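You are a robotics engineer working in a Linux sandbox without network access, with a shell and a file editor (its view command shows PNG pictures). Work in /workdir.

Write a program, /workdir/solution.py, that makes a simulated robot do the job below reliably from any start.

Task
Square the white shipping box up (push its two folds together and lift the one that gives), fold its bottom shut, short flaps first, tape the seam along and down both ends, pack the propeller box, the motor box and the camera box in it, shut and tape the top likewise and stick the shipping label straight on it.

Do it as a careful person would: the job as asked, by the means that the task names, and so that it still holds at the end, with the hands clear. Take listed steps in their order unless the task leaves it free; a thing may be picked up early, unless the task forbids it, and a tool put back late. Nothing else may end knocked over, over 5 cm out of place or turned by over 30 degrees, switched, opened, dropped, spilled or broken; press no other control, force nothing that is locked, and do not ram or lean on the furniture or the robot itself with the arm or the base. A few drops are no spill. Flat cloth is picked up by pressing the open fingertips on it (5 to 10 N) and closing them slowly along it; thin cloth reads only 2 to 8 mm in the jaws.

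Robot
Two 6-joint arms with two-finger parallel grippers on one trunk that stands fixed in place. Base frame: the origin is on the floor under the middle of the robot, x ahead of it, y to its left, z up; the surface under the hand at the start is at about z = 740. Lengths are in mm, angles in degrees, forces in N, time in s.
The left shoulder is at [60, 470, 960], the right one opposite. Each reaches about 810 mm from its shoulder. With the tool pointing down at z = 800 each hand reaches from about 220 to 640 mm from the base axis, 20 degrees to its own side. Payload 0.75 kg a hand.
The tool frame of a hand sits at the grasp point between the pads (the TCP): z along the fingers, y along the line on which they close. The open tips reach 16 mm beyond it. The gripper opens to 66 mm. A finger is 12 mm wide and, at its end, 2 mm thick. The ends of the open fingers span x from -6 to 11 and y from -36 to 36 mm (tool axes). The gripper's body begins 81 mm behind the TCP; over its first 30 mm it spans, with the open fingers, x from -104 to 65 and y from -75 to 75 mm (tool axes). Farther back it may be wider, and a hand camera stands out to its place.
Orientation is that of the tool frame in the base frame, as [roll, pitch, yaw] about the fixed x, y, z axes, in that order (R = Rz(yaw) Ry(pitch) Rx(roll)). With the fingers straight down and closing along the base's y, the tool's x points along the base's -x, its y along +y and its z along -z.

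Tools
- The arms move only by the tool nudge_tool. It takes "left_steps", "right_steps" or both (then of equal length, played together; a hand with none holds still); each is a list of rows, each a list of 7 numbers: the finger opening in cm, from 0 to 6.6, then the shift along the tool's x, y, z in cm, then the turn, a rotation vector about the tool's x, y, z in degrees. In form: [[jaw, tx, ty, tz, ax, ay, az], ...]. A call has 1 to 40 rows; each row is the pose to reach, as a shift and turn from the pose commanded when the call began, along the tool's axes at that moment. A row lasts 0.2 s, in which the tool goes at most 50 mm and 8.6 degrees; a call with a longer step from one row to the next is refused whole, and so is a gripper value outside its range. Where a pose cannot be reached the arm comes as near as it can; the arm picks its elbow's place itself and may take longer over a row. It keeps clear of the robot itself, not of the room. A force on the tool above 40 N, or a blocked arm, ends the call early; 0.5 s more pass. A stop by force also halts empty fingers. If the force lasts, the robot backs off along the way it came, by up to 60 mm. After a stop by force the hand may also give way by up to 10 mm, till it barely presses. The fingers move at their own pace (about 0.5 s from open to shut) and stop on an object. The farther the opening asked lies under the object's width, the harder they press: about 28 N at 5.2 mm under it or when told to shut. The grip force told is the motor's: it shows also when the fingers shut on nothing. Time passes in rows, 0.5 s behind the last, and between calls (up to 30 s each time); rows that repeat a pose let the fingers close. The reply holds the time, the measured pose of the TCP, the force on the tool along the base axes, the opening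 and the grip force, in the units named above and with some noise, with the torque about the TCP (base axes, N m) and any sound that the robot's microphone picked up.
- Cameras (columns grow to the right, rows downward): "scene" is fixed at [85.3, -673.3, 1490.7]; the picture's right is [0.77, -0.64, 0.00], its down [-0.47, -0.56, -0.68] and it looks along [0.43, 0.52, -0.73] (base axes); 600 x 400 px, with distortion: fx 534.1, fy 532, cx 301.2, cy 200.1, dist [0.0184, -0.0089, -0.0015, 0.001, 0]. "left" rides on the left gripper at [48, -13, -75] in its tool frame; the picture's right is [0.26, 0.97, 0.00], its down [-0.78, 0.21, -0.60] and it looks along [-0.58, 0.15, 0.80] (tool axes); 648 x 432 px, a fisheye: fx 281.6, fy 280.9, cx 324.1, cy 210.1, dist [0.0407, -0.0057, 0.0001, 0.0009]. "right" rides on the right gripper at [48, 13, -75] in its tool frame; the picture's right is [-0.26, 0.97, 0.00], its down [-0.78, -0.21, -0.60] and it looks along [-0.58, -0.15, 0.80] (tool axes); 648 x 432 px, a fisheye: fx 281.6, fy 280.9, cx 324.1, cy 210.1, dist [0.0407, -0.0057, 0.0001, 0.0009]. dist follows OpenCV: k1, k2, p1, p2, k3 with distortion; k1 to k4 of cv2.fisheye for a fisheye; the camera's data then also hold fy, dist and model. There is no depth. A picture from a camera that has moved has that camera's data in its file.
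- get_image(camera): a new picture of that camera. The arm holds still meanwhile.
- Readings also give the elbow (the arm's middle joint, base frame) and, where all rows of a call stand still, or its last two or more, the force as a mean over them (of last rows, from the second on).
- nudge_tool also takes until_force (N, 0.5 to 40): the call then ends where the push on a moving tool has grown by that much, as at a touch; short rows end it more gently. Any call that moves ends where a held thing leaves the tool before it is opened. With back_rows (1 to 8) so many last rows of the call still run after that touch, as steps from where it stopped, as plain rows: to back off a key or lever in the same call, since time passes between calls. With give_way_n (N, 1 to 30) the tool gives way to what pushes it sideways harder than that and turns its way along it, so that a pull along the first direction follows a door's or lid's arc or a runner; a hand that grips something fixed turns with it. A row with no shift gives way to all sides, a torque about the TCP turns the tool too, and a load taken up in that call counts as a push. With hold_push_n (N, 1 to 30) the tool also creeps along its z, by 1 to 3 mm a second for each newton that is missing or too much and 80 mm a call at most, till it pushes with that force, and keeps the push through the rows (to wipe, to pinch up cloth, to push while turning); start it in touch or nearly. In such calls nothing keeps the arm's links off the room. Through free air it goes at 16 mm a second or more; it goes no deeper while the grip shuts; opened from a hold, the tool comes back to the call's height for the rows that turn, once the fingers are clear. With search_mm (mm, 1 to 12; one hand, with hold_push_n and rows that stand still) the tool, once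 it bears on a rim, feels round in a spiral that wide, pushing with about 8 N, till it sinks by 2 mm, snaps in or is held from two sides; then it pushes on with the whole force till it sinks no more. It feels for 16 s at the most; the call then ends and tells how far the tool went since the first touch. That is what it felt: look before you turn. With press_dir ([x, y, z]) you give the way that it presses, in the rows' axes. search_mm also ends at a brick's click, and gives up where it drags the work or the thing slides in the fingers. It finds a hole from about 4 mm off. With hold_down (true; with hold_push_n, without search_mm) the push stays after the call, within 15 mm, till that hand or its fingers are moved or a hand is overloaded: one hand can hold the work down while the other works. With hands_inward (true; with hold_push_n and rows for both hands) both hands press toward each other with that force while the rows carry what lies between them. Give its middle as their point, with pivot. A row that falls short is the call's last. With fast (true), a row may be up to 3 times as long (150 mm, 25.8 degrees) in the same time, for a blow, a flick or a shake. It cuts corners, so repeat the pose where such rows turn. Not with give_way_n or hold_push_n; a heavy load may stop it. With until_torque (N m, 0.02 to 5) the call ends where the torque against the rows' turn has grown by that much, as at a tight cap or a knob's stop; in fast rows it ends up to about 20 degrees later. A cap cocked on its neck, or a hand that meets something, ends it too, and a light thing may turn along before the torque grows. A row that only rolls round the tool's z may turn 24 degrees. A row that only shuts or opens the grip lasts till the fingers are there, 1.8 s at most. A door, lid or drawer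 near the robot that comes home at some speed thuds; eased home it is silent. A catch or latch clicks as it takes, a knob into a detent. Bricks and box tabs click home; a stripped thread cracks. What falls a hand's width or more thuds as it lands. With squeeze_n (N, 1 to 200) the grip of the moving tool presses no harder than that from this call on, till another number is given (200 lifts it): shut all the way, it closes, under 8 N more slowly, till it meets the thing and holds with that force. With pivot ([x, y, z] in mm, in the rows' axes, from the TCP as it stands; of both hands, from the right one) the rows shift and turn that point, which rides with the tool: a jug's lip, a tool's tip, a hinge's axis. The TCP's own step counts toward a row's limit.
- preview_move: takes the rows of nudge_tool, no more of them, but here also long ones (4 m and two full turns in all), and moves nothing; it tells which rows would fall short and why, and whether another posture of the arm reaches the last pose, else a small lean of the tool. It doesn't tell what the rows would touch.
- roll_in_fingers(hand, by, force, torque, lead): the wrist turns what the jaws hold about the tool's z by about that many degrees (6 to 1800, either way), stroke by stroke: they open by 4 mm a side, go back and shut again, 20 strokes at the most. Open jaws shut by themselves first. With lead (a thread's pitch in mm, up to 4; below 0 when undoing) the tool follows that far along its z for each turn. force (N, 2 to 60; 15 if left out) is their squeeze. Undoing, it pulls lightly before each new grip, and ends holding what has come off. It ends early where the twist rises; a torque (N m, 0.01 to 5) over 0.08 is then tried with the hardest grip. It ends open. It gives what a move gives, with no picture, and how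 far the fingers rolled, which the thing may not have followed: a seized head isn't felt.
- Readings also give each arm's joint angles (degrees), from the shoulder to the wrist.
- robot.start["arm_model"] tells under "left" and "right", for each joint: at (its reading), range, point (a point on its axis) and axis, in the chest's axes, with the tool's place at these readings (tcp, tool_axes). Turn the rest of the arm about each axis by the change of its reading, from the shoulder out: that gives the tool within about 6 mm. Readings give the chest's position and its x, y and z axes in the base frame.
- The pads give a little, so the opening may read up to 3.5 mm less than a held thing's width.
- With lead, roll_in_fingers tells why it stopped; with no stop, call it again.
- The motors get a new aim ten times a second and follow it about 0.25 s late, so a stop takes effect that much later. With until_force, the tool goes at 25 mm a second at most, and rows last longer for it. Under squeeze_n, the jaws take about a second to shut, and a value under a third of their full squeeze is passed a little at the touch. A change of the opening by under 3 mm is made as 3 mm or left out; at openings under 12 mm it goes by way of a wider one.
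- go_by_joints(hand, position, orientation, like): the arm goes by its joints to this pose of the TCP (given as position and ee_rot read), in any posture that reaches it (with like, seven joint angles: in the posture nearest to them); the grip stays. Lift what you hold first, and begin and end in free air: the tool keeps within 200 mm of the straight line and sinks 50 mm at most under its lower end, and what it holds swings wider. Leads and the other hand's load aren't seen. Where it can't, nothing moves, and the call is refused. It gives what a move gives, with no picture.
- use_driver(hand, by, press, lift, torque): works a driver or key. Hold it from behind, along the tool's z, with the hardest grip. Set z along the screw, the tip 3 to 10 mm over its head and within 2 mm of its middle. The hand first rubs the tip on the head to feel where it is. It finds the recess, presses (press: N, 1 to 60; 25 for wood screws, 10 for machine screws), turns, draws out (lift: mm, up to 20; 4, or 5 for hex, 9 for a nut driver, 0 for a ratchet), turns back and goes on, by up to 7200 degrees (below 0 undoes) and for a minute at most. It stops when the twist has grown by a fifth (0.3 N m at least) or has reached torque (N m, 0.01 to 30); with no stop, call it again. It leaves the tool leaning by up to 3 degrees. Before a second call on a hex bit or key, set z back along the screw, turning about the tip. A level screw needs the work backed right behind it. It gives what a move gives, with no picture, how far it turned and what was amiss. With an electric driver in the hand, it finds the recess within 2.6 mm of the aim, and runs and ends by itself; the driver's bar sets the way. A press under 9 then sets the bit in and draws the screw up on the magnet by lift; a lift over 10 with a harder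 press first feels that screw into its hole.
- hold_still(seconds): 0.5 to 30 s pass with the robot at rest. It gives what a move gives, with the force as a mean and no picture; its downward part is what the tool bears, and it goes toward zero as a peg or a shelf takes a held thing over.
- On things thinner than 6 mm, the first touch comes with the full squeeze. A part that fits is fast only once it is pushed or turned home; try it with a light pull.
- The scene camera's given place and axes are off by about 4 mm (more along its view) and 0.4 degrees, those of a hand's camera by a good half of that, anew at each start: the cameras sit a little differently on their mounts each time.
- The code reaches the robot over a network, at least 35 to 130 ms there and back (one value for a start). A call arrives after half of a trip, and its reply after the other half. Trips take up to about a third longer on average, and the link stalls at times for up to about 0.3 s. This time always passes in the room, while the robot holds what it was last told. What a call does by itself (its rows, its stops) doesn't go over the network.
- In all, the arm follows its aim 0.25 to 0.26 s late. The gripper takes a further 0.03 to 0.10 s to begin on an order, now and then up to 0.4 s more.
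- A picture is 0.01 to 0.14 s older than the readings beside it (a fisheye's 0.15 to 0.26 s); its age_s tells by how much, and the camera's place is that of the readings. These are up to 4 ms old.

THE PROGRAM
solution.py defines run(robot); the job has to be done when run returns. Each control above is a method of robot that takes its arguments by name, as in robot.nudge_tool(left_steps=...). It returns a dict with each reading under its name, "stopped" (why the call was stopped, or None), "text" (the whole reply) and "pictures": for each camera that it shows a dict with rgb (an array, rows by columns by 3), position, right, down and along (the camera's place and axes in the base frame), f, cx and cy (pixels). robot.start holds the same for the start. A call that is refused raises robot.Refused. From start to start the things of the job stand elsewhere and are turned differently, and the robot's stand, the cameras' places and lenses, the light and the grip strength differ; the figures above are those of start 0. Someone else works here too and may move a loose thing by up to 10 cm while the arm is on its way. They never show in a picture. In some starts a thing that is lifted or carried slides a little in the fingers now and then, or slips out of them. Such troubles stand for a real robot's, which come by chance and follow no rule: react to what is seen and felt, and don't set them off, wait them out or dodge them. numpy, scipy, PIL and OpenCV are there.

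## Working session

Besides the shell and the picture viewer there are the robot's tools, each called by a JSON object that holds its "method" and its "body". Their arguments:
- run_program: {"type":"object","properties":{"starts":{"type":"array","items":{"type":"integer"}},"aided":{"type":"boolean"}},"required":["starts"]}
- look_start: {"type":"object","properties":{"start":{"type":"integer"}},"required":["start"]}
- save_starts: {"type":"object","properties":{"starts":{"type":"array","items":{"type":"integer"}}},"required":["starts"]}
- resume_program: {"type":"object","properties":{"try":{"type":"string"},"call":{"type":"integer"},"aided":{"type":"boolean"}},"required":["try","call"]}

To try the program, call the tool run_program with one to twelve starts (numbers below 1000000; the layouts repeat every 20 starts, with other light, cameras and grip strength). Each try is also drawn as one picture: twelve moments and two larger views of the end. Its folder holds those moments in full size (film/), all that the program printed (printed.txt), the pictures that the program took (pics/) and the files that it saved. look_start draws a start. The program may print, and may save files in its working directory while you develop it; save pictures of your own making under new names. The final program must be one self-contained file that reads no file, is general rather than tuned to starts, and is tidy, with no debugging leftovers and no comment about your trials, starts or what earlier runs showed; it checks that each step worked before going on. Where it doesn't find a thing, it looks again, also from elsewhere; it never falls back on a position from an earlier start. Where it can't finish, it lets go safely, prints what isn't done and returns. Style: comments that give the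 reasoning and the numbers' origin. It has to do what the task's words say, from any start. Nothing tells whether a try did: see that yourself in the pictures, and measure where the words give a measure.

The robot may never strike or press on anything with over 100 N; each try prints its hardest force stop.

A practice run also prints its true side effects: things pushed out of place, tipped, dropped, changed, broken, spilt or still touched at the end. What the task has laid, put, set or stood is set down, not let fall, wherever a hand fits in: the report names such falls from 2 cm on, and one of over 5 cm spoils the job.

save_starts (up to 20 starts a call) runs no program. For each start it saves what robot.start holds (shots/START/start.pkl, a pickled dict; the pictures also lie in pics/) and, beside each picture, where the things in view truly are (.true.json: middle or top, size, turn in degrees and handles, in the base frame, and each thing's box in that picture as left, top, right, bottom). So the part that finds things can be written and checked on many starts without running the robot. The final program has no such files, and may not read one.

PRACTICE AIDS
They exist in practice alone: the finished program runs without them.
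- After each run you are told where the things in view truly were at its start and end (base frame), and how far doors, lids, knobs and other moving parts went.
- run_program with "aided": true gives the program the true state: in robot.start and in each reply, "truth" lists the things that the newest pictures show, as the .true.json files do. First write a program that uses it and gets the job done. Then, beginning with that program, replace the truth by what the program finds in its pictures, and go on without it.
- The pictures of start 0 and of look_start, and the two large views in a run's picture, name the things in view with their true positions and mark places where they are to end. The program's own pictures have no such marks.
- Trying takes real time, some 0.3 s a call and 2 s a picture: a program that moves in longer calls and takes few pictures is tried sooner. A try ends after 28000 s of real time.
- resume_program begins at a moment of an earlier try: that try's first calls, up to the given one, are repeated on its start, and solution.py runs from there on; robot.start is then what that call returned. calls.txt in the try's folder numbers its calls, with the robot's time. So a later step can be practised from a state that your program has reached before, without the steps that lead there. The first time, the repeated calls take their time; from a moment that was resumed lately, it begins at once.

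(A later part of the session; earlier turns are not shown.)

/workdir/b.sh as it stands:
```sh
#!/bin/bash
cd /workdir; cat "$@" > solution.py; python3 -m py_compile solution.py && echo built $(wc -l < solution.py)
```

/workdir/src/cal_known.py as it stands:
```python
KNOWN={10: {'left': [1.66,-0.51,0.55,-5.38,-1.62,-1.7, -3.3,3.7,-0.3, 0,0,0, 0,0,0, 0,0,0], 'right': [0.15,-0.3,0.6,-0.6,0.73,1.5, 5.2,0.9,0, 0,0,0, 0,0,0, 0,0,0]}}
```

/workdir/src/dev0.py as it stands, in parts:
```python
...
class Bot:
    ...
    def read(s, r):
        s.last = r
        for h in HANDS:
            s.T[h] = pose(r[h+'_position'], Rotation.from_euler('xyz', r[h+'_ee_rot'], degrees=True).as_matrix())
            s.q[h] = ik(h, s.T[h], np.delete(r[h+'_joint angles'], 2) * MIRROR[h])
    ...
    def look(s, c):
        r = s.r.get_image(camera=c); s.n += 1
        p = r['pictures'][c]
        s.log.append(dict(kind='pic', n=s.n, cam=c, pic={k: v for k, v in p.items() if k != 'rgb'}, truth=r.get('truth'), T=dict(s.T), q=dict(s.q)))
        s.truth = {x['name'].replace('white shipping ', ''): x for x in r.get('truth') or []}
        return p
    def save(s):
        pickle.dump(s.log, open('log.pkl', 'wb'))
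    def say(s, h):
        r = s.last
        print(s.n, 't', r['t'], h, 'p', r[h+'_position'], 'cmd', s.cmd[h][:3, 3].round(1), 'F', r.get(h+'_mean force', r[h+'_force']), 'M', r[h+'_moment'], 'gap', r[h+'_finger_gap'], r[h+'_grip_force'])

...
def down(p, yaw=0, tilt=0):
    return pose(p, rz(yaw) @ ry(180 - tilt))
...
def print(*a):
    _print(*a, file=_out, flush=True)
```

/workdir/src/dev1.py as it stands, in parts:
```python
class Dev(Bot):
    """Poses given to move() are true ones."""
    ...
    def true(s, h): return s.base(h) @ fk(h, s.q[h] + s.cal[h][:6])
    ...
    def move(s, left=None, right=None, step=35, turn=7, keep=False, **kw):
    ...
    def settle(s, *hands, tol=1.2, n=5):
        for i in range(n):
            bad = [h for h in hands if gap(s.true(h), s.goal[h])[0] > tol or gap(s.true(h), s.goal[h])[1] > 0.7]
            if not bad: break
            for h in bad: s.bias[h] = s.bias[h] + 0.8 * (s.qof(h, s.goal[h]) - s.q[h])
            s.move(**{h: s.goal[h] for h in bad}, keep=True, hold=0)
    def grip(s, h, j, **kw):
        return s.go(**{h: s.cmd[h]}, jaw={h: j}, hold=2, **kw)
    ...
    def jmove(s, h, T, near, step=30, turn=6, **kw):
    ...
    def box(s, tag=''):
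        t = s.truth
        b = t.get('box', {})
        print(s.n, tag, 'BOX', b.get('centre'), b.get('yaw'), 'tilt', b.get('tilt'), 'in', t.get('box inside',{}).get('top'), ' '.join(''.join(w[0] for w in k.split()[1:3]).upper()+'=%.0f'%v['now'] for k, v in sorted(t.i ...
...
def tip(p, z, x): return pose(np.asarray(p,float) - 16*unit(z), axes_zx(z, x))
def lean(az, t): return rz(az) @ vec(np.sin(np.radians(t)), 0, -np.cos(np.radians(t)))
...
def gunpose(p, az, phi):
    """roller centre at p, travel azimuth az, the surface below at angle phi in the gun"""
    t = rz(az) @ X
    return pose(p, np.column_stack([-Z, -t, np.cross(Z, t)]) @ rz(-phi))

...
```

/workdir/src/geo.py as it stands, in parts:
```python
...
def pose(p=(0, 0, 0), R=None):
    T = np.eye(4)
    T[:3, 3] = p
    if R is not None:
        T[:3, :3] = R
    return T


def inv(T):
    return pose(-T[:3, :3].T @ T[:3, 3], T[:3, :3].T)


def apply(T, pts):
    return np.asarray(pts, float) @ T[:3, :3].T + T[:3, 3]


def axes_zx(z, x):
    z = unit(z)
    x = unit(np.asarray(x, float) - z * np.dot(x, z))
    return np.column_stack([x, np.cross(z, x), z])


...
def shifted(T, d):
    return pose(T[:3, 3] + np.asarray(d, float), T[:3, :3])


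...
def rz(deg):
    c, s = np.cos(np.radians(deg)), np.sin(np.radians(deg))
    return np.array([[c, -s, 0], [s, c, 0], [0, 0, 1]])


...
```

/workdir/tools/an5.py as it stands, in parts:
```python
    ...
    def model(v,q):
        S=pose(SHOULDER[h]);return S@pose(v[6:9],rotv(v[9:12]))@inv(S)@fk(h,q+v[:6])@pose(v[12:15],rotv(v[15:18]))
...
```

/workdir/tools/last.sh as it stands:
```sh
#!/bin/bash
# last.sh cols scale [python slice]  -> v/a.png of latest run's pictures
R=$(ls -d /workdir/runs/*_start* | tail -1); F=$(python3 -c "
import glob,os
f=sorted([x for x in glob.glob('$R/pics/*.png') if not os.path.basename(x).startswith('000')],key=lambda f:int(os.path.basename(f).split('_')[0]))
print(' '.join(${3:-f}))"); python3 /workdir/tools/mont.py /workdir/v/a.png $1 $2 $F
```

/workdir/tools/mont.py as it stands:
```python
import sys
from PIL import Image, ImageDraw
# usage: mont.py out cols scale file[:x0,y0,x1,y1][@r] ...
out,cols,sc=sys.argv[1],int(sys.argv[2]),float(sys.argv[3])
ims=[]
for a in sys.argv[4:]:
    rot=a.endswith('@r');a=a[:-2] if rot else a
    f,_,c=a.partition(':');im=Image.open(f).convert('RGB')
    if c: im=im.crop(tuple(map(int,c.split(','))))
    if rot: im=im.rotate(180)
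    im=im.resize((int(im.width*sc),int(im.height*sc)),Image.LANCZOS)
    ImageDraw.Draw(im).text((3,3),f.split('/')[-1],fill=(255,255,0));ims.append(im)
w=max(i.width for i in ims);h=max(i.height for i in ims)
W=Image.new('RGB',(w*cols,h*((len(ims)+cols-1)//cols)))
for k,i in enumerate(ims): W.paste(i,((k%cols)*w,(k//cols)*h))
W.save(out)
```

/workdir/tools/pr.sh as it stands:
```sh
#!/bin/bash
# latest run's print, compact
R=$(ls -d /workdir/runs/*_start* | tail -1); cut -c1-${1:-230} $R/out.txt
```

{"method": "run_program", "body": {"starts": [10], "aided": true}}

```text
start 10: the program ran to its end; ended at 148 s after 58 calls; force stops 2, the hardest at 44 N; side effects: none; picture: runs/013_start10/film.png
truly, at the start (base frame, mm): white shipping box middle [383.0, -180.0, 742.0], turned -90.0 degrees; propeller box middle [393.0, 55.0, 755.0], turned -88.0 degrees; white shipping box inside top [338.0, -180.0, 818.0], turned -90.0 degrees; motor box middle [300.0, 5.0, 760.0], turned -86.0 degrees; camera box middle [284.0, 125.0, 757.0], turned -41.0 degrees; shipping label middle [515.0, 85.0, 815.0], turned -90.0 degrees; white shipping box back wall middle [383.0, -330.0, 751.0], turned to 178.0 degrees (shut 90.0, open 0.0); white shipping box back bottom flap middle [294.0, -330.0, 751.0], turned to 0.0 degrees (shut 90.0, open 0.0); white shipping box back top flap middle [472.0, -330.0, 751.0], turned to 0.0 degrees (shut 90.0, open 0.0); white shipping box left wall middle [383.0, -145.0, 748.0], turned to 2.0 degrees (shut 90.0, open 0.0); white shipping box front bottom flap middle [294.0, -180.0, 742.0], turned to 0.0 degrees (shut 90.0, open 0.0); white shipping box front top flap middle [472.0, -180.0, 742.0], turned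 to 0.0 degrees (shut 90.0, open 0.0); white shipping box left bottom flap middle [298.0, -145.0, 748.0], turned to 0.0 degrees (shut 90.0, open 0.0); white shipping box left top flap middle [468.0, -145.0, 748.0], turned to 0.0 degrees (shut 90.0, open 0.0); blue tape gun middle [419.0, -566.0, 769.0], turned 10.0 degrees; label feeder middle [541.0, 85.0, 777.0], turned -90.0 degrees
truly, at the end (base frame, mm): white shipping box middle [390.0, -67.0, 742.0], turned -93.0 degrees; propeller box middle [396.0, 115.0, 755.0], turned -92.0 degrees; white shipping box inside top [345.0, -65.0, 819.0], turned -93.0 degrees; motor box middle [298.0, 72.0, 760.0], turned -92.0 degrees; camera box middle [282.0, 138.0, 757.0], turned -36.0 degrees; shipping label middle [519.0, 97.0, 815.0], turned -94.0 degrees; white shipping box left wall middle [391.0, -32.0, 748.0], turned to 2.0 degrees (shut 90.0, open 0.0); white shipping box left top flap middle [476.0, -36.0, 748.0], turned to 0.5 degrees (shut 90.0, open 0.0); white shipping box left bottom flap middle [306.0, -28.0, 748.0], turned to 0.1 degrees (shut 90.0, open 0.0); label feeder middle [545.0, 95.0, 777.0], turned -94.0 degrees; white shipping box front top flap middle [478.0, -71.0, 742.0], turned to -0.1 degrees (shut 90.0, open 0.0); white shipping box front bottom flap middle [301.0, -63.0, 742.0], turned to 0.1 degrees (shut 90.0, open 0.0); blue tape gun middle [419.0, -566.0, 769.0], turned 10.0 degrees; white shipping box right wall middle [381.0, -252.0, 744.0], turned to 2.0 degrees (shut 90.0, open 0.0); white shipping box right top flap middle [466.0, -256.0, 744.0], turned to 0.0 degrees (shut 90.0, open 0.0); white shipping box right bottom flap middle [297.0, -248.0, 744.0], turned to 0.1 degrees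 (shut 90.0, open 0.0)
truly, parts that move: white shipping box back wall turns from 90 (shut) to 0 (open) degrees: 178 at the start, 178 to 178 on the way, 178 at the end; white shipping box back bottom flap turns from 90 (shut) to 0 (open) degrees: 0 at the start, 0 to 0.3 on the way, 0.3 at the end; white shipping box back top flap turns from 90 (shut) to 0 (open) degrees: 0 at the start, 0 to 0.4 on the way, 0.4 at the end; white shipping box left wall turns from 90 (shut) to 0 (open) degrees: 2 at the start, 2 to 2 on the way, 2 at the end; white shipping box front bottom flap turns from 90 (shut) to 0 (open) degrees: 0 at the start, 0 to 0.2 on the way, 0.1 at the end; white shipping box front top flap turns from 90 (shut) to 0 (open) degrees: 0 at the start, -0.4 to 0 on the way, -0.1 at the end; white shipping box left bottom flap turns from 90 (shut) to 0 (open) degrees: 0 at the start, 0 to 0.1 on the way, 0.1 at the end; white shipping box left top flap turns from 90 (shut) to 0 (open) degrees: 0 at the start, 0 to 0.8 on the way, 0.5 at the end
```

```bash
cd /workdir && tools/pr.sh 150 | sed -E 's/ in \[[^]]*\]//; s/ [A-Z][BT]=-?0//g'
```

```text
13  t 16.3 left p [384.9 -53.7 758. ] err [ 1.9 -0.9  0.9] [-0.4 -0.1  0.5] F [3.3, 2.7, 10.7] M [0.11, 0.64, -0.25] gap 65.9 0.1
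13  t 16.3 right p [ 381.8 -454.4  758.4] err [-1.2  0.5 -0.8] [ 0.2  0.2 -0.1] F [-4.1, 1.2, 2.0] M [-0.13, -0.21, -0.11] gap 65.9 0.1
14  t 18.3 left p [384.9 -55.9 758.7] err [1.9 2.9 1.6] [ 0.2 -0.5 -0.2] F [-0.9, 10.5, 11.2] M [0.24, 0.44, -0.44] gap 65.9 0.0
14  t 18.3 right p [ 383.3 -443.8  758. ] err [ 0.3 -4.9 -1.2] [-0.   0.1  0. ] F [1.7, -5.9, 1.7] M [0.07, 0.16, 0.22] gap 65.9 0.1
15  BOX [385.0, -177.0, 742.0] -91.0 tilt 0 BW=178 LW=2 RW=2
call 16 STOP stopped in row 13 (right hand): the force on the tool passed its limit at 44 N (the readings are from after th []
16  t 21.6 left p [386.5 -53.6 758.5] err [3.5 5.2 1.4] [ 0.4 -0.2 -0.2] F [-4.7, 6.1, 3.9] M [-0.21, 0.06, 0.01] gap 65.9 0.0
16  t 21.6 right p [ 381.6 -437.9  819.4] err [0. 0. 0.] [0. 0. 0.] F [-0.8, -0.4, 0.8] M [0.22, 0.08, 0.02] gap 65.9 0.1
17 45 BOX [385.0, -173.0, 761.0] -91.0 tilt 10 BW=178 LW=2 RW=2
call 18 STOP stopped in row 9 (right hand): the force on the tool passed its limit at 44 N (the readings are from after the []
18  t 24.1 left p [397.5 -41.7 759.1] err [14.5 17.1  2. ] [ 1.5 -0.8 -1.1] F [-4.7, 6.7, 4.0] M [-0.2, 0.06, 0.01] gap 65.9 0.0
18  t 24.1 right p [ 385.9 -422.1  839. ] err [0. 0. 0.] [0. 0. 0.] F [-0.5, -1.1, 0.9] M [0.21, 0.1, 0.07] gap 65.9 0.0
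19 75 BOX [394.0, -160.0, 768.0] -92.0 tilt 14 BW=178 LW=2 RW=2
22 90 BOX [391.0, -60.0, 780.0] -92.0 tilt 20 BW=178 LT=1 LW=2 RW=2
24 back BOX [390.0, -67.0, 742.0] -93.0 tilt 0 BW=178 LW=2 RW=2
27 90 BOX [390.0, -67.0, 742.0] -93.0 tilt 0 BW=178 LW=2 RW=2
29 back BOX [390.0, -67.0, 742.0] -93.0 tilt 0 BW=178 LW=2 RW=2
32 100 BOX [390.0, -67.0, 742.0] -93.0 tilt 0 BW=178 LW=2 RW=2
34 back BOX [390.0, -67.0, 742.0] -93.0 tilt 0 BW=178 LW=2 RW=2
37 110 BOX [390.0, -67.0, 742.0] -93.0 tilt 0 BW=178 LW=2 RW=2
39 back BOX [390.0, -67.0, 742.0] -93.0 tilt 0 BW=178 LW=2 RW=2
42 120 BOX [390.0, -67.0, 742.0] -93.0 tilt 0 BW=178 LW=2 RW=2
44 back BOX [390.0, -67.0, 742.0] -93.0 tilt 0 BW=178 LW=2 RW=2
47 135 BOX [390.0, -67.0, 742.0] -93.0 tilt 0 BW=178 LW=2 RW=2
49 back BOX [390.0, -67.0, 742.0] -93.0 tilt 0 BW=178 LW=2 RW=2
52 150 BOX [390.0, -67.0, 742.0] -93.0 tilt 0 BW=178 LW=2 RW=2
54 back BOX [390.0, -67.0, 742.0] -93.0 tilt 0 BW=178 LW=2 RW=2
57 rel BOX [390.0, -67.0, 742.0] -93.0 tilt 0 LW=2 RW=2
```

```bash
cd /workdir && sed -n 14,20p runs/010_start10/calls.txt | cut -c1-150; sed -n 5,14p runs/010_start10/printed.txt | cut -c1-170
cat > src/e6.py <<'E'
def run(robot):
    b = Dev(robot, KNOWN[10])
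    b.jaw = {'left': 6.6, 'right': 6.6}
    b.say('left'); b.say('right')
    T = b.true('right'); p = apply(T, [0,0,16]); print(p)
    def arc(a, r, t=45, y0=-284): return tip([383, y0 - r*np.cos(np.radians(a)), 743 + r*np.sin(np.radians(a))], lean(90, t), -Y)
    b.move(right=arc(76, 146), step=4); b.look('scene'); b.box(76); b.say('right')
    b.move(right=arc(84, 146), step=4); b.look('scene'); b.box(84); b.say('right')
    b.move(left=shifted(b.goal['left'], [0, 10, 0]), step=4); b.look('scene'); b.box('l10'); b.say('right')
    b.move(left=shifted(b.goal['left'], [0, 50, 80]), step=10); b.look('scene'); b.box('l60'); b.say('right')
    for a in (90, 100, 110, 120):
        b.move(right=arc(a, 145), step=4); b.look('scene'); b.box(a); b.say('right')
    robot.hold_still(seconds=30)
    b.move(right=[arc(a, 145) for a in range(110, 29, -10)], step=8); b.look('scene'); b.box('back')
    b.move(right=arc(40, 220), step=8); b.look('scene'); b.box('rel')
E
./b.sh src/geo.py src/dev0.py src/cal_known.py src/dev1.py src/e6.py
```

```text
14 21.6 s nudge_tool
15 21.7 s get_image
16 24.3 s nudge_tool
17 24.4 s get_image
18 26.7 s nudge_tool
19 28.7 s nudge_tool
20 28.8 s get_image
12  t 17.3 right p [ 387.3 -443.2  760.7] err [ 4.3 -3.2  2.9] [-0.3 -0.9 -0.1] F [1.8, -2.7, 3.7] M [0.1, 0.13, 0.17] gap 65.9 0.1
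13  BOX [384.0, -173.0, 742.0] -91.0 tilt 0 in [340.0, -172.0, 818.0] BT=0 BW=178 FB=0 LB=0 LT=0 LW=2 RB=-0 RT=-0 RW=2
14  t 21.6 left p [390.1 -56.4 764.9] err [7.1 4.4 7.8] [-0.3 -0.6 -0.4] F [-5.1, 17.6, 12.3] M [-0.1, 0.43, -0.45] gap 65.9 0.5
14  t 21.6 right p [ 384.4 -406.5  850.6] err [  1.4 -11.8  -6. ] [-1.5 -0.2 -0.2] F [2.3, -11.4, -1.9] M [-0.36, -0.47, 0.16] gap 65.9 0.1
15 45 BOX [388.0, -171.0, 742.0] -91.0 tilt 0 in [343.0, -170.0, 818.0] BB=0 BT=0 BW=141 FB=0 LB=0 LT=0 LW=39 RB=-0 RT=-0 RW=39
16  t 24.3 left p [396.8 -52.1 765.1] err [13.8  8.7  8. ] [ 0.  -1.3 -0.3] F [-1.6, 16.9, 7.8] M [0.21, 0.39, -0.48] gap 65.9 0.0
16  t 24.3 right p [ 389.  -340.6  897.5] err [ 6.  -5.8  7. ] [-0.3 -1.1 -1.6] F [-0.6, -7.0, 14.0] M [-0.16, 0.28, 0.19] gap 65.9 0.1
17 75 BOX [390.0, -174.0, 742.0] -91.0 tilt 0 in [345.0, -173.0, 818.0] BB=0 BT=0 BW=106 FB=0 LB=0 LT=0 LW=74 RB=-0 RT=-0 RW=74
19  t 28.7 right p [ 383.7 -301.2  894.2] err [ 0.7 -1.9  0.9] [-0.5 -0.7 -0. ] F [-1.6, -1.7, 3.0] M [0.09, 0.13, 0.24] gap 65.9 0.0
20 90 BOX [392.0, -133.0, 742.0] -90.0 tilt 0 in [347.0, -132.0, 818.0] BB=-0 BT=0 BW=157 LB=0 LT=0 LW=23 RB=-0 RT=-0 RW=23
built 346
```

{"method": "resume_program", "body": {"try": "010_start10", "call": 17, "aided": true}}

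```text
start 10: the program ran to its end; ended at 83 s after 21 calls; force stops 1, the hardest at 40 N; side effects: none; picture: runs/014_start10/film.png
truly, at the start (base frame, mm): white shipping box middle [383.0, -180.0, 742.0], turned -90.0 degrees; propeller box middle [393.0, 55.0, 755.0], turned -88.0 degrees; white shipping box inside top [338.0, -180.0, 818.0], turned -90.0 degrees; motor box middle [300.0, 5.0, 760.0], turned -86.0 degrees; camera box middle [284.0, 125.0, 757.0], turned -41.0 degrees; shipping label middle [515.0, 85.0, 815.0], turned -90.0 degrees; white shipping box back wall middle [383.0, -330.0, 751.0], turned to 178.0 degrees (shut 90.0, open 0.0); white shipping box back bottom flap middle [294.0, -330.0, 751.0], turned to 0.0 degrees (shut 90.0, open 0.0); white shipping box back top flap middle [472.0, -330.0, 751.0], turned to 0.0 degrees (shut 90.0, open 0.0); white shipping box left wall middle [383.0, -145.0, 748.0], turned to 2.0 degrees (shut 90.0, open 0.0); white shipping box front bottom flap middle [294.0, -180.0, 742.0], turned to 0.0 degrees (shut 90.0, open 0.0); white shipping box front top flap middle [472.0, -180.0, 742.0], turned to 0.0 degrees (shut 90.0, open 0.0); white shipping box left bottom flap middle [298.0, -145.0, 748.0], turned to 0.0 degrees (shut 90.0, open 0.0); white shipping box left top flap middle [468.0, -145.0, 748.0], turned to 0.0 degrees (shut 90.0, open 0.0); blue tape gun middle [419.0, -566.0, 769.0], turned 10.0 degrees; label feeder middle [541.0, 85.0, 777.0], turned -90.0 degrees
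truly, at the end (base frame, mm): white shipping box middle [383.0, -93.0, 742.0], turned -90.0 degrees; propeller box middle [394.0, 90.0, 755.0], turned -90.0 degrees; white shipping box inside top [339.0, -93.0, 818.0], turned -90.0 degrees; motor box middle [298.0, 45.0, 760.0], turned -90.0 degrees; camera box middle [284.0, 125.0, 757.0], turned -41.0 degrees; shipping label middle [515.0, 85.0, 815.0], turned -90.0 degrees; white shipping box left wall middle [383.0, -44.0, 786.0], turned to 33.2 degrees (shut 90.0, open 0.0); white shipping box left top flap middle [468.0, -44.0, 786.0], turned to 0.0 degrees (shut 90.0, open 0.0); white shipping box left bottom flap middle [298.0, -45.0, 786.0], turned to 0.0 degrees (shut 90.0, open 0.0); white shipping box front top flap middle [472.0, -92.0, 742.0], turned to 0.1 degrees (shut 90.0, open 0.0); white shipping box front bottom flap middle [294.0, -93.0, 742.0], turned to 0.5 degrees (shut 90.0, open 0.0); blue tape gun middle [420.0, -574.0, 769.0], turned 9.0 degrees; label feeder middle [541.0, 85.0, 777.0], turned -90.0 degrees; white shipping box right wall middle [384.0, -267.0, 783.0], turned to 33.2 degrees (shut 90.0, open 0.0); white shipping box back wall middle [383.0, -218.0, 828.0], turned to 146.8 degrees (shut 90.0, open 0.0); white shipping box right bottom flap middle [299.0, -267.0, 783.0], turned to -0.0 degrees (shut 90.0, open 0.0)
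truly, parts that move: white shipping box back wall turns from 90 (shut) to 0 (open) degrees: 178 at the start, 91.7 to 178 on the way, 146.8 at the end; white shipping box back bottom flap turns from 90 (shut) to 0 (open) degrees: 0 at the start, 0 to 0 on the way, 0 at the end; white shipping box back top flap turns from 90 (shut) to 0 (open) degrees: 0 at the start, 0 to 0 on the way, 0 at the end; white shipping box left wall turns from 90 (shut) to 0 (open) degrees: 2 at the start, 2 to 88.3 on the way, 33.2 at the end; white shipping box front bottom flap turns from 90 (shut) to 0 (open) degrees: 0 at the start, 0 to 0.5 on the way, 0.5 at the end; white shipping box front top flap turns from 90 (shut) to 0 (open) degrees: 0 at the start, 0 to 0.1 on the way, 0.1 at the end; white shipping box left bottom flap turns from 90 (shut) to 0 (open) degrees: 0 at the start, 0 to 0 on the way, 0 at the end; white shipping box left top flap turns from 90 (shut) to 0 (open) degrees: 0 at the start, 0 to 0 on the way, 0 at the end
```

```bash
cd /workdir && tools/pr.sh 150 | sed -E 's/ in \[[^]]*\]//; s/ [A-Z][BT]=-?0//g'
```

```text
0  t 24.4 left p [396.9 -52.1 765. ] err [0. 0. 0.] [0. 0. 0.] F [-2.0, 15.6, 6.9] M [0.19, 0.33, -0.49] gap 65.9 0.1
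0  t 24.4 right p [ 388.8 -340.1  897.7] err [0. 0. 0.] [0. 0. 0.] F [-0.5, -8.1, 12.1] M [-0.13, 0.32, 0.18] gap 65.9 0.0
[ 389.33123286 -328.85794231  886.34426841]
2 76 BOX [390.0, -175.0, 742.0] -91.0 tilt 0 BW=102 LW=78
2  t 25.9 right p [ 387.8 -331.3  900.1] err [ 4.8 -0.7  4.1] [ 0.8 -0.7 -1.2] F [0.7, -7.6, 16.5] M [0.01, 0.32, 0.07] gap 65.5 0.0
4 84 BOX [387.0, -177.0, 742.0] -91.0 tilt 0 BW=93 LW=87
4  t 28.1 right p [ 386.5 -310.6  902.7] err [ 3.5 -0.   3.2] [ 1.2 -1.1 -0.3] F [3.6, -10.3, 17.0] M [0.36, 0.13, 0.22] gap 65.9 0.1
6 l10 BOX [387.0, -177.0, 742.0] -91.0 tilt 0 BW=92 LW=88
6  t 29.6 right p [ 385.4 -308.2  902.1] err [2.4 2.3 2.6] [ 0.9 -1.4  0.4] F [3.1, -3.2, 13.0] M [0.26, -0.26, -0.02] gap 65.9 0.1
8 l60 BOX [384.0, -126.0, 753.0] -90.0 tilt 6 BW=120 LW=60
8  t 32.5 right p [ 379.3 -307.5  894.4] err [-3.7  3.1 -5.1] [ 0.  -0.1  1.3] F [2.8, -1.2, 4.0] M [0.07, 0.06, 0.02] gap 65.9 0.0
10 90 BOX [384.0, -125.0, 759.0] -89.0 tilt 9 BW=120 LW=60
10  t 34.2 right p [ 376.4 -293.5  893.7] err [-6.6  1.8 -5.6] [-0.2  0.3  1.7] F [-2.3, -1.5, 2.9] M [0.06, 0.15, 0.23] gap 65.9 0.1
12 100 BOX [383.0, -95.0, 756.0] -90.0 tilt 8 BW=122 LW=58
12  t 36.5 right p [ 373.3 -269.   889.2] err [-9.7  1.1 -7.9] [-0.4  0.8  1.6] F [-8.7, -3.8, 2.2] M [0.04, 0.13, 0.24] gap 65.9 0.0
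14 110 BOX [383.0, -92.0, 772.0] -90.0 tilt 16 BW=130 LW=50
14  t 38.9 right p [ 372.8 -244.3  882.7] err [-10.2   1.4  -7.9] [-0.5  0.7  1.6] F [-8.4, -4.2, 1.5] M [0.05, 0.14, 0.22] gap 65.9 0.1
16 120 BOX [383.0, -88.0, 783.0] -90.0 tilt 22 BW=136 LW=44
16  t 41.2 right p [ 372.1 -222.6  871.8] err [-10.9   0.2  -8.1] [-0.5  0.9  1.4] F [-9.8, -3.8, 3.1] M [0.01, 0.1, 0.23] gap 65.9 0.1
18 back BOX [383.0, -93.0, 742.0] -90.0 tilt 0 BW=147 LW=33
20 rel BOX [383.0, -93.0, 742.0] -90.0 tilt 0 BW=147 LW=33
```

```bash
cd /workdir
cat src/e4.py; grep -n "def pick" -A14 src/e5.py
```

```text
GR = pose([-176, 34.5, -9], axes_zx(-Z, X))   # tool in roller frame
def run(robot):
    b = Dev(robot, KNOWN[10])
    G0 = pose([419,-566,769], rz(10)) @ pose([137,-51,0])
    P = G0 @ GR
    b.move(right=down([350,-500,950]))
    b.jmove('right', shifted(P,[0,0,120]), [-20,0,100,0,80,145])
    b.move(right=shifted(P,[0,0,50]), jaw={'right':4.0}); b.settle('right')
    b.move(right=P, step=10); b.settle('right'); b.say('right')
    b.grip('right', 0); b.say('right'); b.look('right')
    gun(b,'gripped')
    b.move(right=shifted(P,[0,0,150]), step=8, hold=3); b.say('right'); gun(b,'lifted')
    robot.hold_still(seconds=5); gun(b,'5s')
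    b.move(right=shifted(P,[0,0,120]), step=8, hold=3); b.say('right'); gun(b,'lowered')
    Q = gunpose([470,-200,800], 180, -30) @ GR
    b.jmove('right', down([400,-450,1000],180), [0,0,100,0,80,175])
    b.jmove('right', shifted(Q,[0,0,60]), [14,22,120,-79,-82,5]); gun(b,'turned')
    b.move(right=Q, hold=3); b.say('right'); b.look('right')
    b.move(left=view('left', [400,20,960], [430,-200,790], vec(0,-1,0)))
    b.look('left'); gun(b,'at')
    b.save()
20:def pick(b, h, x):
21-    yaw = wrap(x['yaw'], 180 if x['name']!='motor box' else 90)
22-    P = down(np.array(x['centre'])+[0,0,4], yaw)
23-    b.move(**{h: [shifted(P,[0,0,150]), shifted(P,[0,0,50])]}); b.settle(h); b.move(**{h: P}, step=10, keep=True); b.settle(h); b.grip(h, 0); b.say(h)
24-    b.move(**{h: shifted(P,[0,0,200])}, step=15)
25-def run(robot):
26-    b = Dev(robot, KNOWN[10]); rng = np.random.default_rng(0)
27-    tr = {x['name']: x for x in robot.start['truth']}
28-    b.move(right=down([350,-500,950]))
29-    pick(b, 'left', tr['camera box']); b.move(left=down([330,300,1000]))
30-    tour(b, 'left', 'camera box', None, 50, rng)
31-    b.jmove('left', down([330,450,1000]), [0,0,100,0,80,0])
32-    pick(b, 'right', tr['motor box']); b.move(right=down([330,-300,1000]))
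33-    tour(b, 'right', 'motor box', None, 50, rng)
34-    b.jmove('right', down([330,-300,1000]), [0,0,100,0,80,0])
```

```bash
cd /workdir && cat > src/e7.py <<'E'
GR = pose([-176, 34.5, -9], axes_zx(-Z, -X))   # tool in roller frame
def gunrep(b, tag, cam='scene'):
    b.look(cam); g = b.truth.get('blue tape gun'); I = inv(b.true('right'))
    if g: print(b.n, tag, 'gun', g['centre'], g['yaw'], g['tilt'], 'in tool', apply(I, g['centre']).round(1), apply(I, g['handles'][0]).round(1), {k: v for k, v in g.items() if k not in ('name','centre','yaw','tilt','handles','size','foot_top_z')})
    for k, v in b.truth.items():
        if 'tape' in k and 'gun' not in k: print(v)
def run(robot):
    b = Dev(robot, KNOWN[10])
    G0 = pose([419,-566,769], rz(10)) @ pose([137,-51,0])
    P = G0 @ GR
    b.move(right=down([350,-500,950]))
    b.move(right=shifted(P,[0,0,50]), jaw={'right':4.0}); b.settle('right')
    b.move(right=P, step=10); b.settle('right'); b.say('right')
    b.grip('right', 0); b.say('right'); gunrep(b,'gripped','right')
    b.move(right=shifted(P,[0,0,150]), step=8, hold=3); b.say('right'); gunrep(b,'lifted','right')
    G = lambda x, z, phi: gunpose([x,-230,z], 180, phi) @ GR
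    b.jmove('right', G(470, 850, -30), [14,22,120,101,80,5]); gunrep(b,'turned','right'); print(b.q['right'].round())
    L = lambda y, z: tip([390, y, z], lean(-90, 30), Y)
    b.move(left=[L(-85, 850), L(-85, 765)]); b.settle('left')
    b.move(left=L(-85, 745), step=4, keep=True); b.say('left')
    b.move(right=G(480, 780, -30)); b.settle('right'); b.say('right'); gunrep(b,'over','left')
    b.move(right=G(480, 760, -30), step=4, keep=True); b.say('right'); gunrep(b,'down','left')
    for x in (450, 410, 370):
        b.move(right=G(x, 760, -30), step=6, keep=True); b.say('right'); gunrep(b,'go','left')
    b.move(right=G(350, 790, -30), step=6, keep=True); b.say('right'); gunrep(b,'up','left'); b.look('right'); b.box()
    b.save()
E
./b.sh src/geo.py src/dev0.py src/cal_known.py src/dev1.py src/e7.py
```

```text
built 357
```

{"method": "run_program", "body": {"starts": [10], "aided": true}}

```text
start 10: the program ran to its end; ended at 48 s after 35 calls; force stops 0; side effects: parcel left is still touched; parcel gun is still touched; picture: runs/015_start10/film.png
truly, at the start (base frame, mm): white shipping box middle [383.0, -180.0, 742.0], turned -90.0 degrees; propeller box middle [393.0, 55.0, 755.0], turned -88.0 degrees; white shipping box inside top [338.0, -180.0, 818.0], turned -90.0 degrees; motor box middle [300.0, 5.0, 760.0], turned -86.0 degrees; camera box middle [284.0, 125.0, 757.0], turned -41.0 degrees; shipping label middle [515.0, 85.0, 815.0], turned -90.0 degrees; white shipping box back wall middle [383.0, -330.0, 751.0], turned to 178.0 degrees (shut 90.0, open 0.0); white shipping box back bottom flap middle [294.0, -330.0, 751.0], turned to 0.0 degrees (shut 90.0, open 0.0); white shipping box back top flap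 middle [472.0, -330.0, 751.0], turned to 0.0 degrees (shut 90.0, open 0.0); white shipping box left wall middle [383.0, -145.0, 748.0], turned to 2.0 degrees (shut 90.0, open 0.0); white shipping box front bottom flap middle [294.0, -180.0, 742.0], turned to 0.0 degrees (shut 90.0, open 0.0); white shipping box front top flap middle [472.0, -180.0, 742.0], turned to 0.0 degrees (shut 90.0, open 0.0); white shipping box left bottom flap middle [298.0, -145.0, 748.0], turned to 0.0 degrees (shut 90.0, open 0.0); white shipping box left top flap middle [468.0, -145.0, 748.0], turned to 0.0 degrees (shut 90.0, open 0.0); blue tape gun middle [419.0, -566.0, 769.0], turned 10.0 degrees; label feeder middle [541.0, 85.0, 777.0], turned -90.0 degrees
truly, at the end (base frame, mm): white shipping box middle [384.0, -182.0, 742.0], turned -90.0 degrees; propeller box middle [393.0, 55.0, 755.0], turned -88.0 degrees; white shipping box inside top [339.0, -182.0, 818.0], turned -90.0 degrees; motor box middle [300.0, 5.0, 760.0], turned -86.0 degrees; camera box middle [284.0, 125.0, 757.0], turned -41.0 degrees; shipping label middle [515.0, 85.0, 815.0], turned -90.0 degrees; blue tape gun middle [332.0, -232.0, 928.0], turned -3.0 degrees; white shipping box left wall middle [384.0, -147.0, 748.0], turned to 2.0 degrees (shut 90.0, open 0.0); white shipping box left top flap middle [469.0, -147.0, 748.0], turned to 0.2 degrees (shut 90.0, open 0.0); white shipping box left bottom flap middle [299.0, -147.0, 748.0], turned to 0.0 degrees (shut 90.0, open 0.0); white shipping box front top flap middle [473.0, -182.0, 742.0], turned to 0.1 degrees (shut 90.0, open 0.0); white shipping box front bottom flap middle [295.0, -182.0, 742.0], turned to 0.0 degrees (shut 90.0, open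 0.0); label feeder middle [541.0, 85.0, 777.0], turned -90.0 degrees; white shipping box back bottom flap middle [295.0, -332.0, 751.0], turned to 0.0 degrees (shut 90.0, open 0.0); white shipping box back wall middle [384.0, -332.0, 751.0], turned to 178.0 degrees (shut 90.0, open 0.0); white shipping box back top flap middle [473.0, -332.0, 751.0], turned to 0.4 degrees (shut 90.0, open 0.0)
truly, parts that move: white shipping box back wall turns from 90 (shut) to 0 (open) degrees: 178 at the start, 178 to 178 on the way, 178 at the end; white shipping box back bottom flap turns from 90 (shut) to 0 (open) degrees: 0 at the start, 0 to 0 on the way, 0 at the end; white shipping box back top flap turns from 90 (shut) to 0 (open) degrees: 0 at the start, 0 to 0.6 on the way, 0.4 at the end; white shipping box left wall turns from 90 (shut) to 0 (open) degrees: 2 at the start, 2 to 2 on the way, 2 at the end; white shipping box front bottom flap turns from 90 (shut) to 0 (open) degrees: 0 at the start, 0 to 0 on the way, 0 at the end; white shipping box front top flap turns from 90 (shut) to 0 (open) degrees: 0 at the start, 0 to 0.1 on the way, 0.1 at the end; white shipping box left bottom flap turns from 90 (shut) to 0 (open) degrees: 0 at the start, 0 to 0 on the way, 0 at the end; white shipping box left top flap turns from 90 (shut) to 0 (open) degrees: 0 at the start, 0 to 0.3 on the way, 0.2 at the end
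```

```bash
cd /workdir && tools/pr.sh 250; tools/last.sh 3 0.8 "f[-9:]"
```

```text
10  t 11.7 right p [ 381.5 -588.7  759.5] err [-2.   0.3 -0.5] [ 0.1  0.5 -0. ] F [-5.2, 2.4, 4.8] M [-0.02, -0.09, 0.03] gap 40.0 0.0
11  t 13.2 right p [ 381.4 -589.   759.6] err [-2.1 -0.  -0.4] [-0.   0.6  0.2] F [-4.26, 2.61, 5.13] M [-0.29, -0.27, -0.08] gap 21.6 31.9
12 gripped gun [419.0, -566.0, 769.0] 9.0 0 in tool [-41.   16.1  -9.8] [52.3  0.3 -8.9] {}
13  t 18.4 right p [ 377.9 -583.9  893.6] err [ -5.6   5.1 -16.4] [ 1.7  2.2 -0. ] F [-0.3, -0.01, -12.26] M [-0.15, -0.04, -0.02] gap 21.6 31.9
14 lifted gun [416.0, -561.0, 903.0] 9.0 2 in tool [-41.2  16.4 -10.1] [52.   0.2 -8.6] {}
16 turned gun [448.0, -230.0, 993.0] -2.0 89 in tool [-41.3  17.3  -9. ] [52.8  2.5 -8.7] {}
[  8.  16. 119.  96.  83.  13.]
20  t 33.6 left p [390.6 -76.8 765.7] err [0.6 0.2 6.9] [-0.3 -0.1 -0. ] F [-5.7, 7.7, 8.8] M [0.25, 0.17, -0.11] gap 65.9 0.1
23  t 36.6 right p [ 422.  -221.   949.4] err [ 0.1  0.  -0.2] [ 0.   0.1 -0. ] F [-10.6, -1.2, -0.1] M [-0.09, 0.24, -0.07] gap 21.6 32.0
24 over gun [458.0, -230.0, 923.0] -1.0 90 in tool [-40.9  18.   -9. ] [52.8  1.6 -9. ] {}
25  t 38.5 right p [ 422.7 -221.5  936.5] err [ 0.9 -0.5  6.8] [ 0.7 -2.2 -0.2] F [-9.9, -0.5, 7.2] M [-0.4, -0.05, -0.08] gap 21.6 32.0
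26 down gun [459.0, -230.0, 911.0] 0.0 90 in tool [-40.8  17.2  -8.7] [52.9  1.7 -8.1] {}
27  t 40.4 right p [ 401.  -222.9  932.5] err [ 9.1 -1.9  2.9] [ 1.1 -3.9 -0.9] F [10.1, 1.0, -1.3] M [-0.32, -0.62, 0.01] gap 21.6 31.6
28 go gun [439.0, -233.0, 909.0] -2.0 89 in tool [-40.6  18.7 -10. ] [53.1  0.9 -7.6] {}
29  t 42.7 right p [ 360.8 -222.4  932.5] err [ 8.9 -1.4  2.9] [ 1.2 -4.1 -1.1] F [10.4, 1.6, -2.5] M [-0.2, -0.67, 0.02] gap 21.6 32.0
30 go gun [399.0, -232.0, 910.0] -2.0 89 in tool [-40.   19.3  -9.4] [53.   1.3 -7.2] {}
31  t 45.0 right p [ 320.5 -221.5  933.3] err [ 8.7 -0.5  3.6] [ 1.1 -3.9 -1. ] F [9.1, 0.7, -2.5] M [-0.21, -0.62, 0.0] gap 21.6 32.1
32 go gun [359.0, -232.0, 910.0] -2.0 89 in tool [-40.7  19.2 -10.3] [53.1  1.4 -7.1] {}
33  t 47.3 right p [ 296.1 -222.   954.2] err [ 4.2 -1.  -5.4] [ 0.3  0.1 -0.5] F [8.6, 1.2, -13.5] M [0.27, 0.16, 0.14] gap 21.6 32.1
34 up gun [332.0, -232.0, 928.0] -3.0 88 in tool [-40.6  18.2  -9.8] [53.   1.6 -8. ] {}
35  BOX [384.0, -182.0, 742.0] -90.0 tilt 0 in [339.0, -182.0, 818.0] BB=0 BT=0 BW=178 FB=0 FT=0 LB=0 LT=0 LW=2
```

View /workdir/v/a.png

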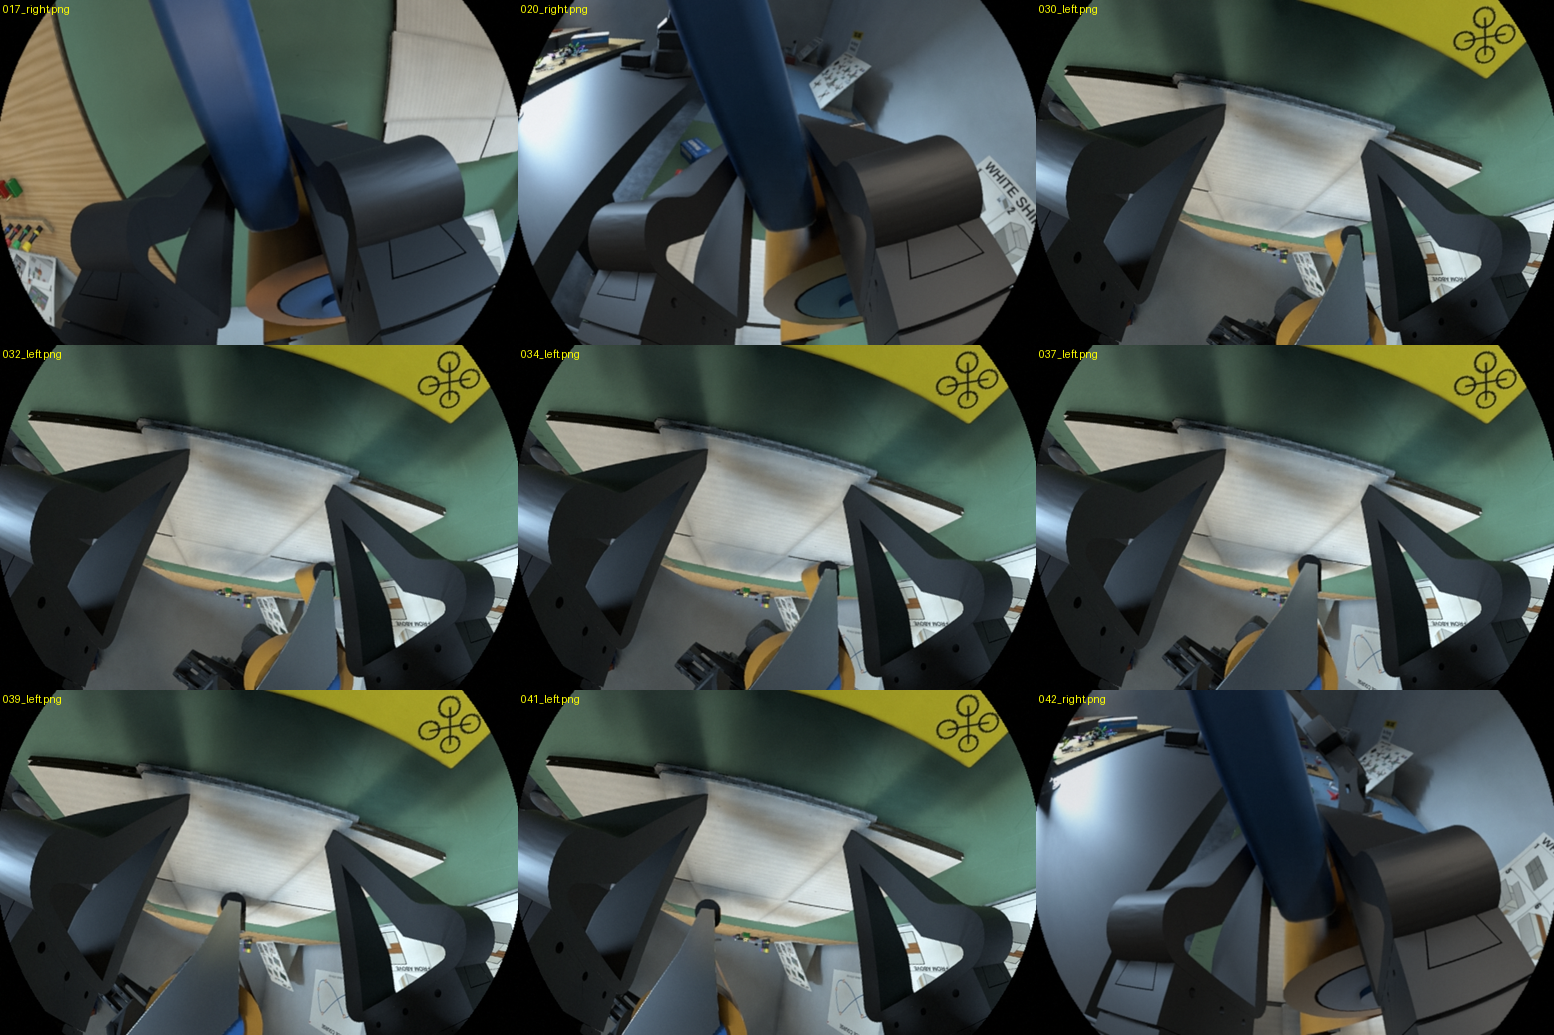

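```bash
cd /workdir && R=runs/015_start10/pics; python3 tools/mont.py v/a.png 3 2.6 $R/030_left.png:290,240,490,432@r $R/032_left.png:290,240,490,432@r $R/034_left.png:290,240,490,432@r $R/037_left.png:250,240,450,432@r $R/039_left.png:190,240,390,432@r $R/041_left.png:150,240,350,432@r; ls $R | grep left.png
```

```text
000_left.png
030_left.png
032_left.png
034_left.png
037_left.png
039_left.png
041_left.png
```

View /workdir/v/a.png

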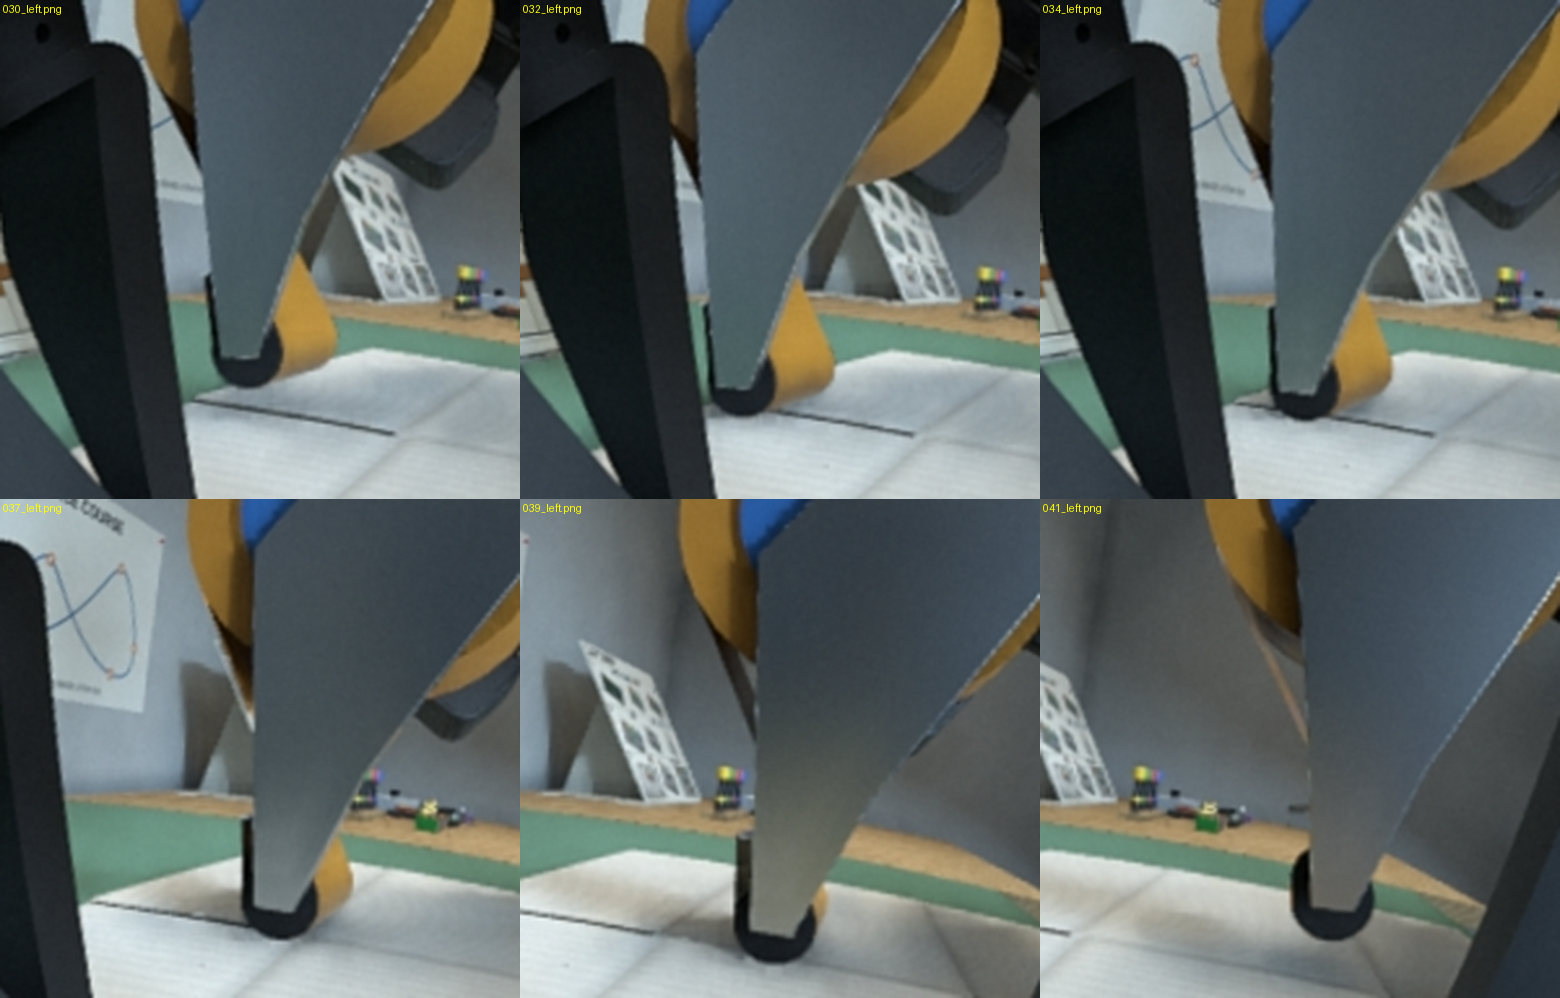

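```bash
cd /workdir && python3 - <<'E'
s=open('src/e7.py').read()
s=s[:s.index('def run')]
open('src/gun0.py','w').write(s)
E
cat > src/e7.py <<'E'
def run(robot):
    b = Dev(robot, KNOWN[10]); b.jaw = {'left': 6.6, 'right': 0}
    G = lambda x, z, phi: gunpose([x,-230,z], 180, phi) @ GR
    for phi, x, dz in ((-30, 480, 752), (-30, 440, 745), (20, 420, 755), (-65, 400, 755)):
        b.move(right=G(x, 790, phi)); b.settle('right')
        b.move(right=G(x, dz, phi), step=4, keep=True, hold=5); b.say('right')
        b.move(right=G(x-40, dz, phi), step=4, keep=True); b.say('right'); gunrep(b,'go','left')
        print([l for l in b.last['text'].split('\n') if 'sound' in l or 'hear' in l])
        b.move(right=G(x-45, 790, phi), step=6, keep=True); gunrep(b,'up','left')
    b.box(); print(list(b.truth))
E
./b.sh src/geo.py src/dev0.py src/cal_known.py src/dev1.py src/gun0.py src/e7.py
```

```text
built 347
```

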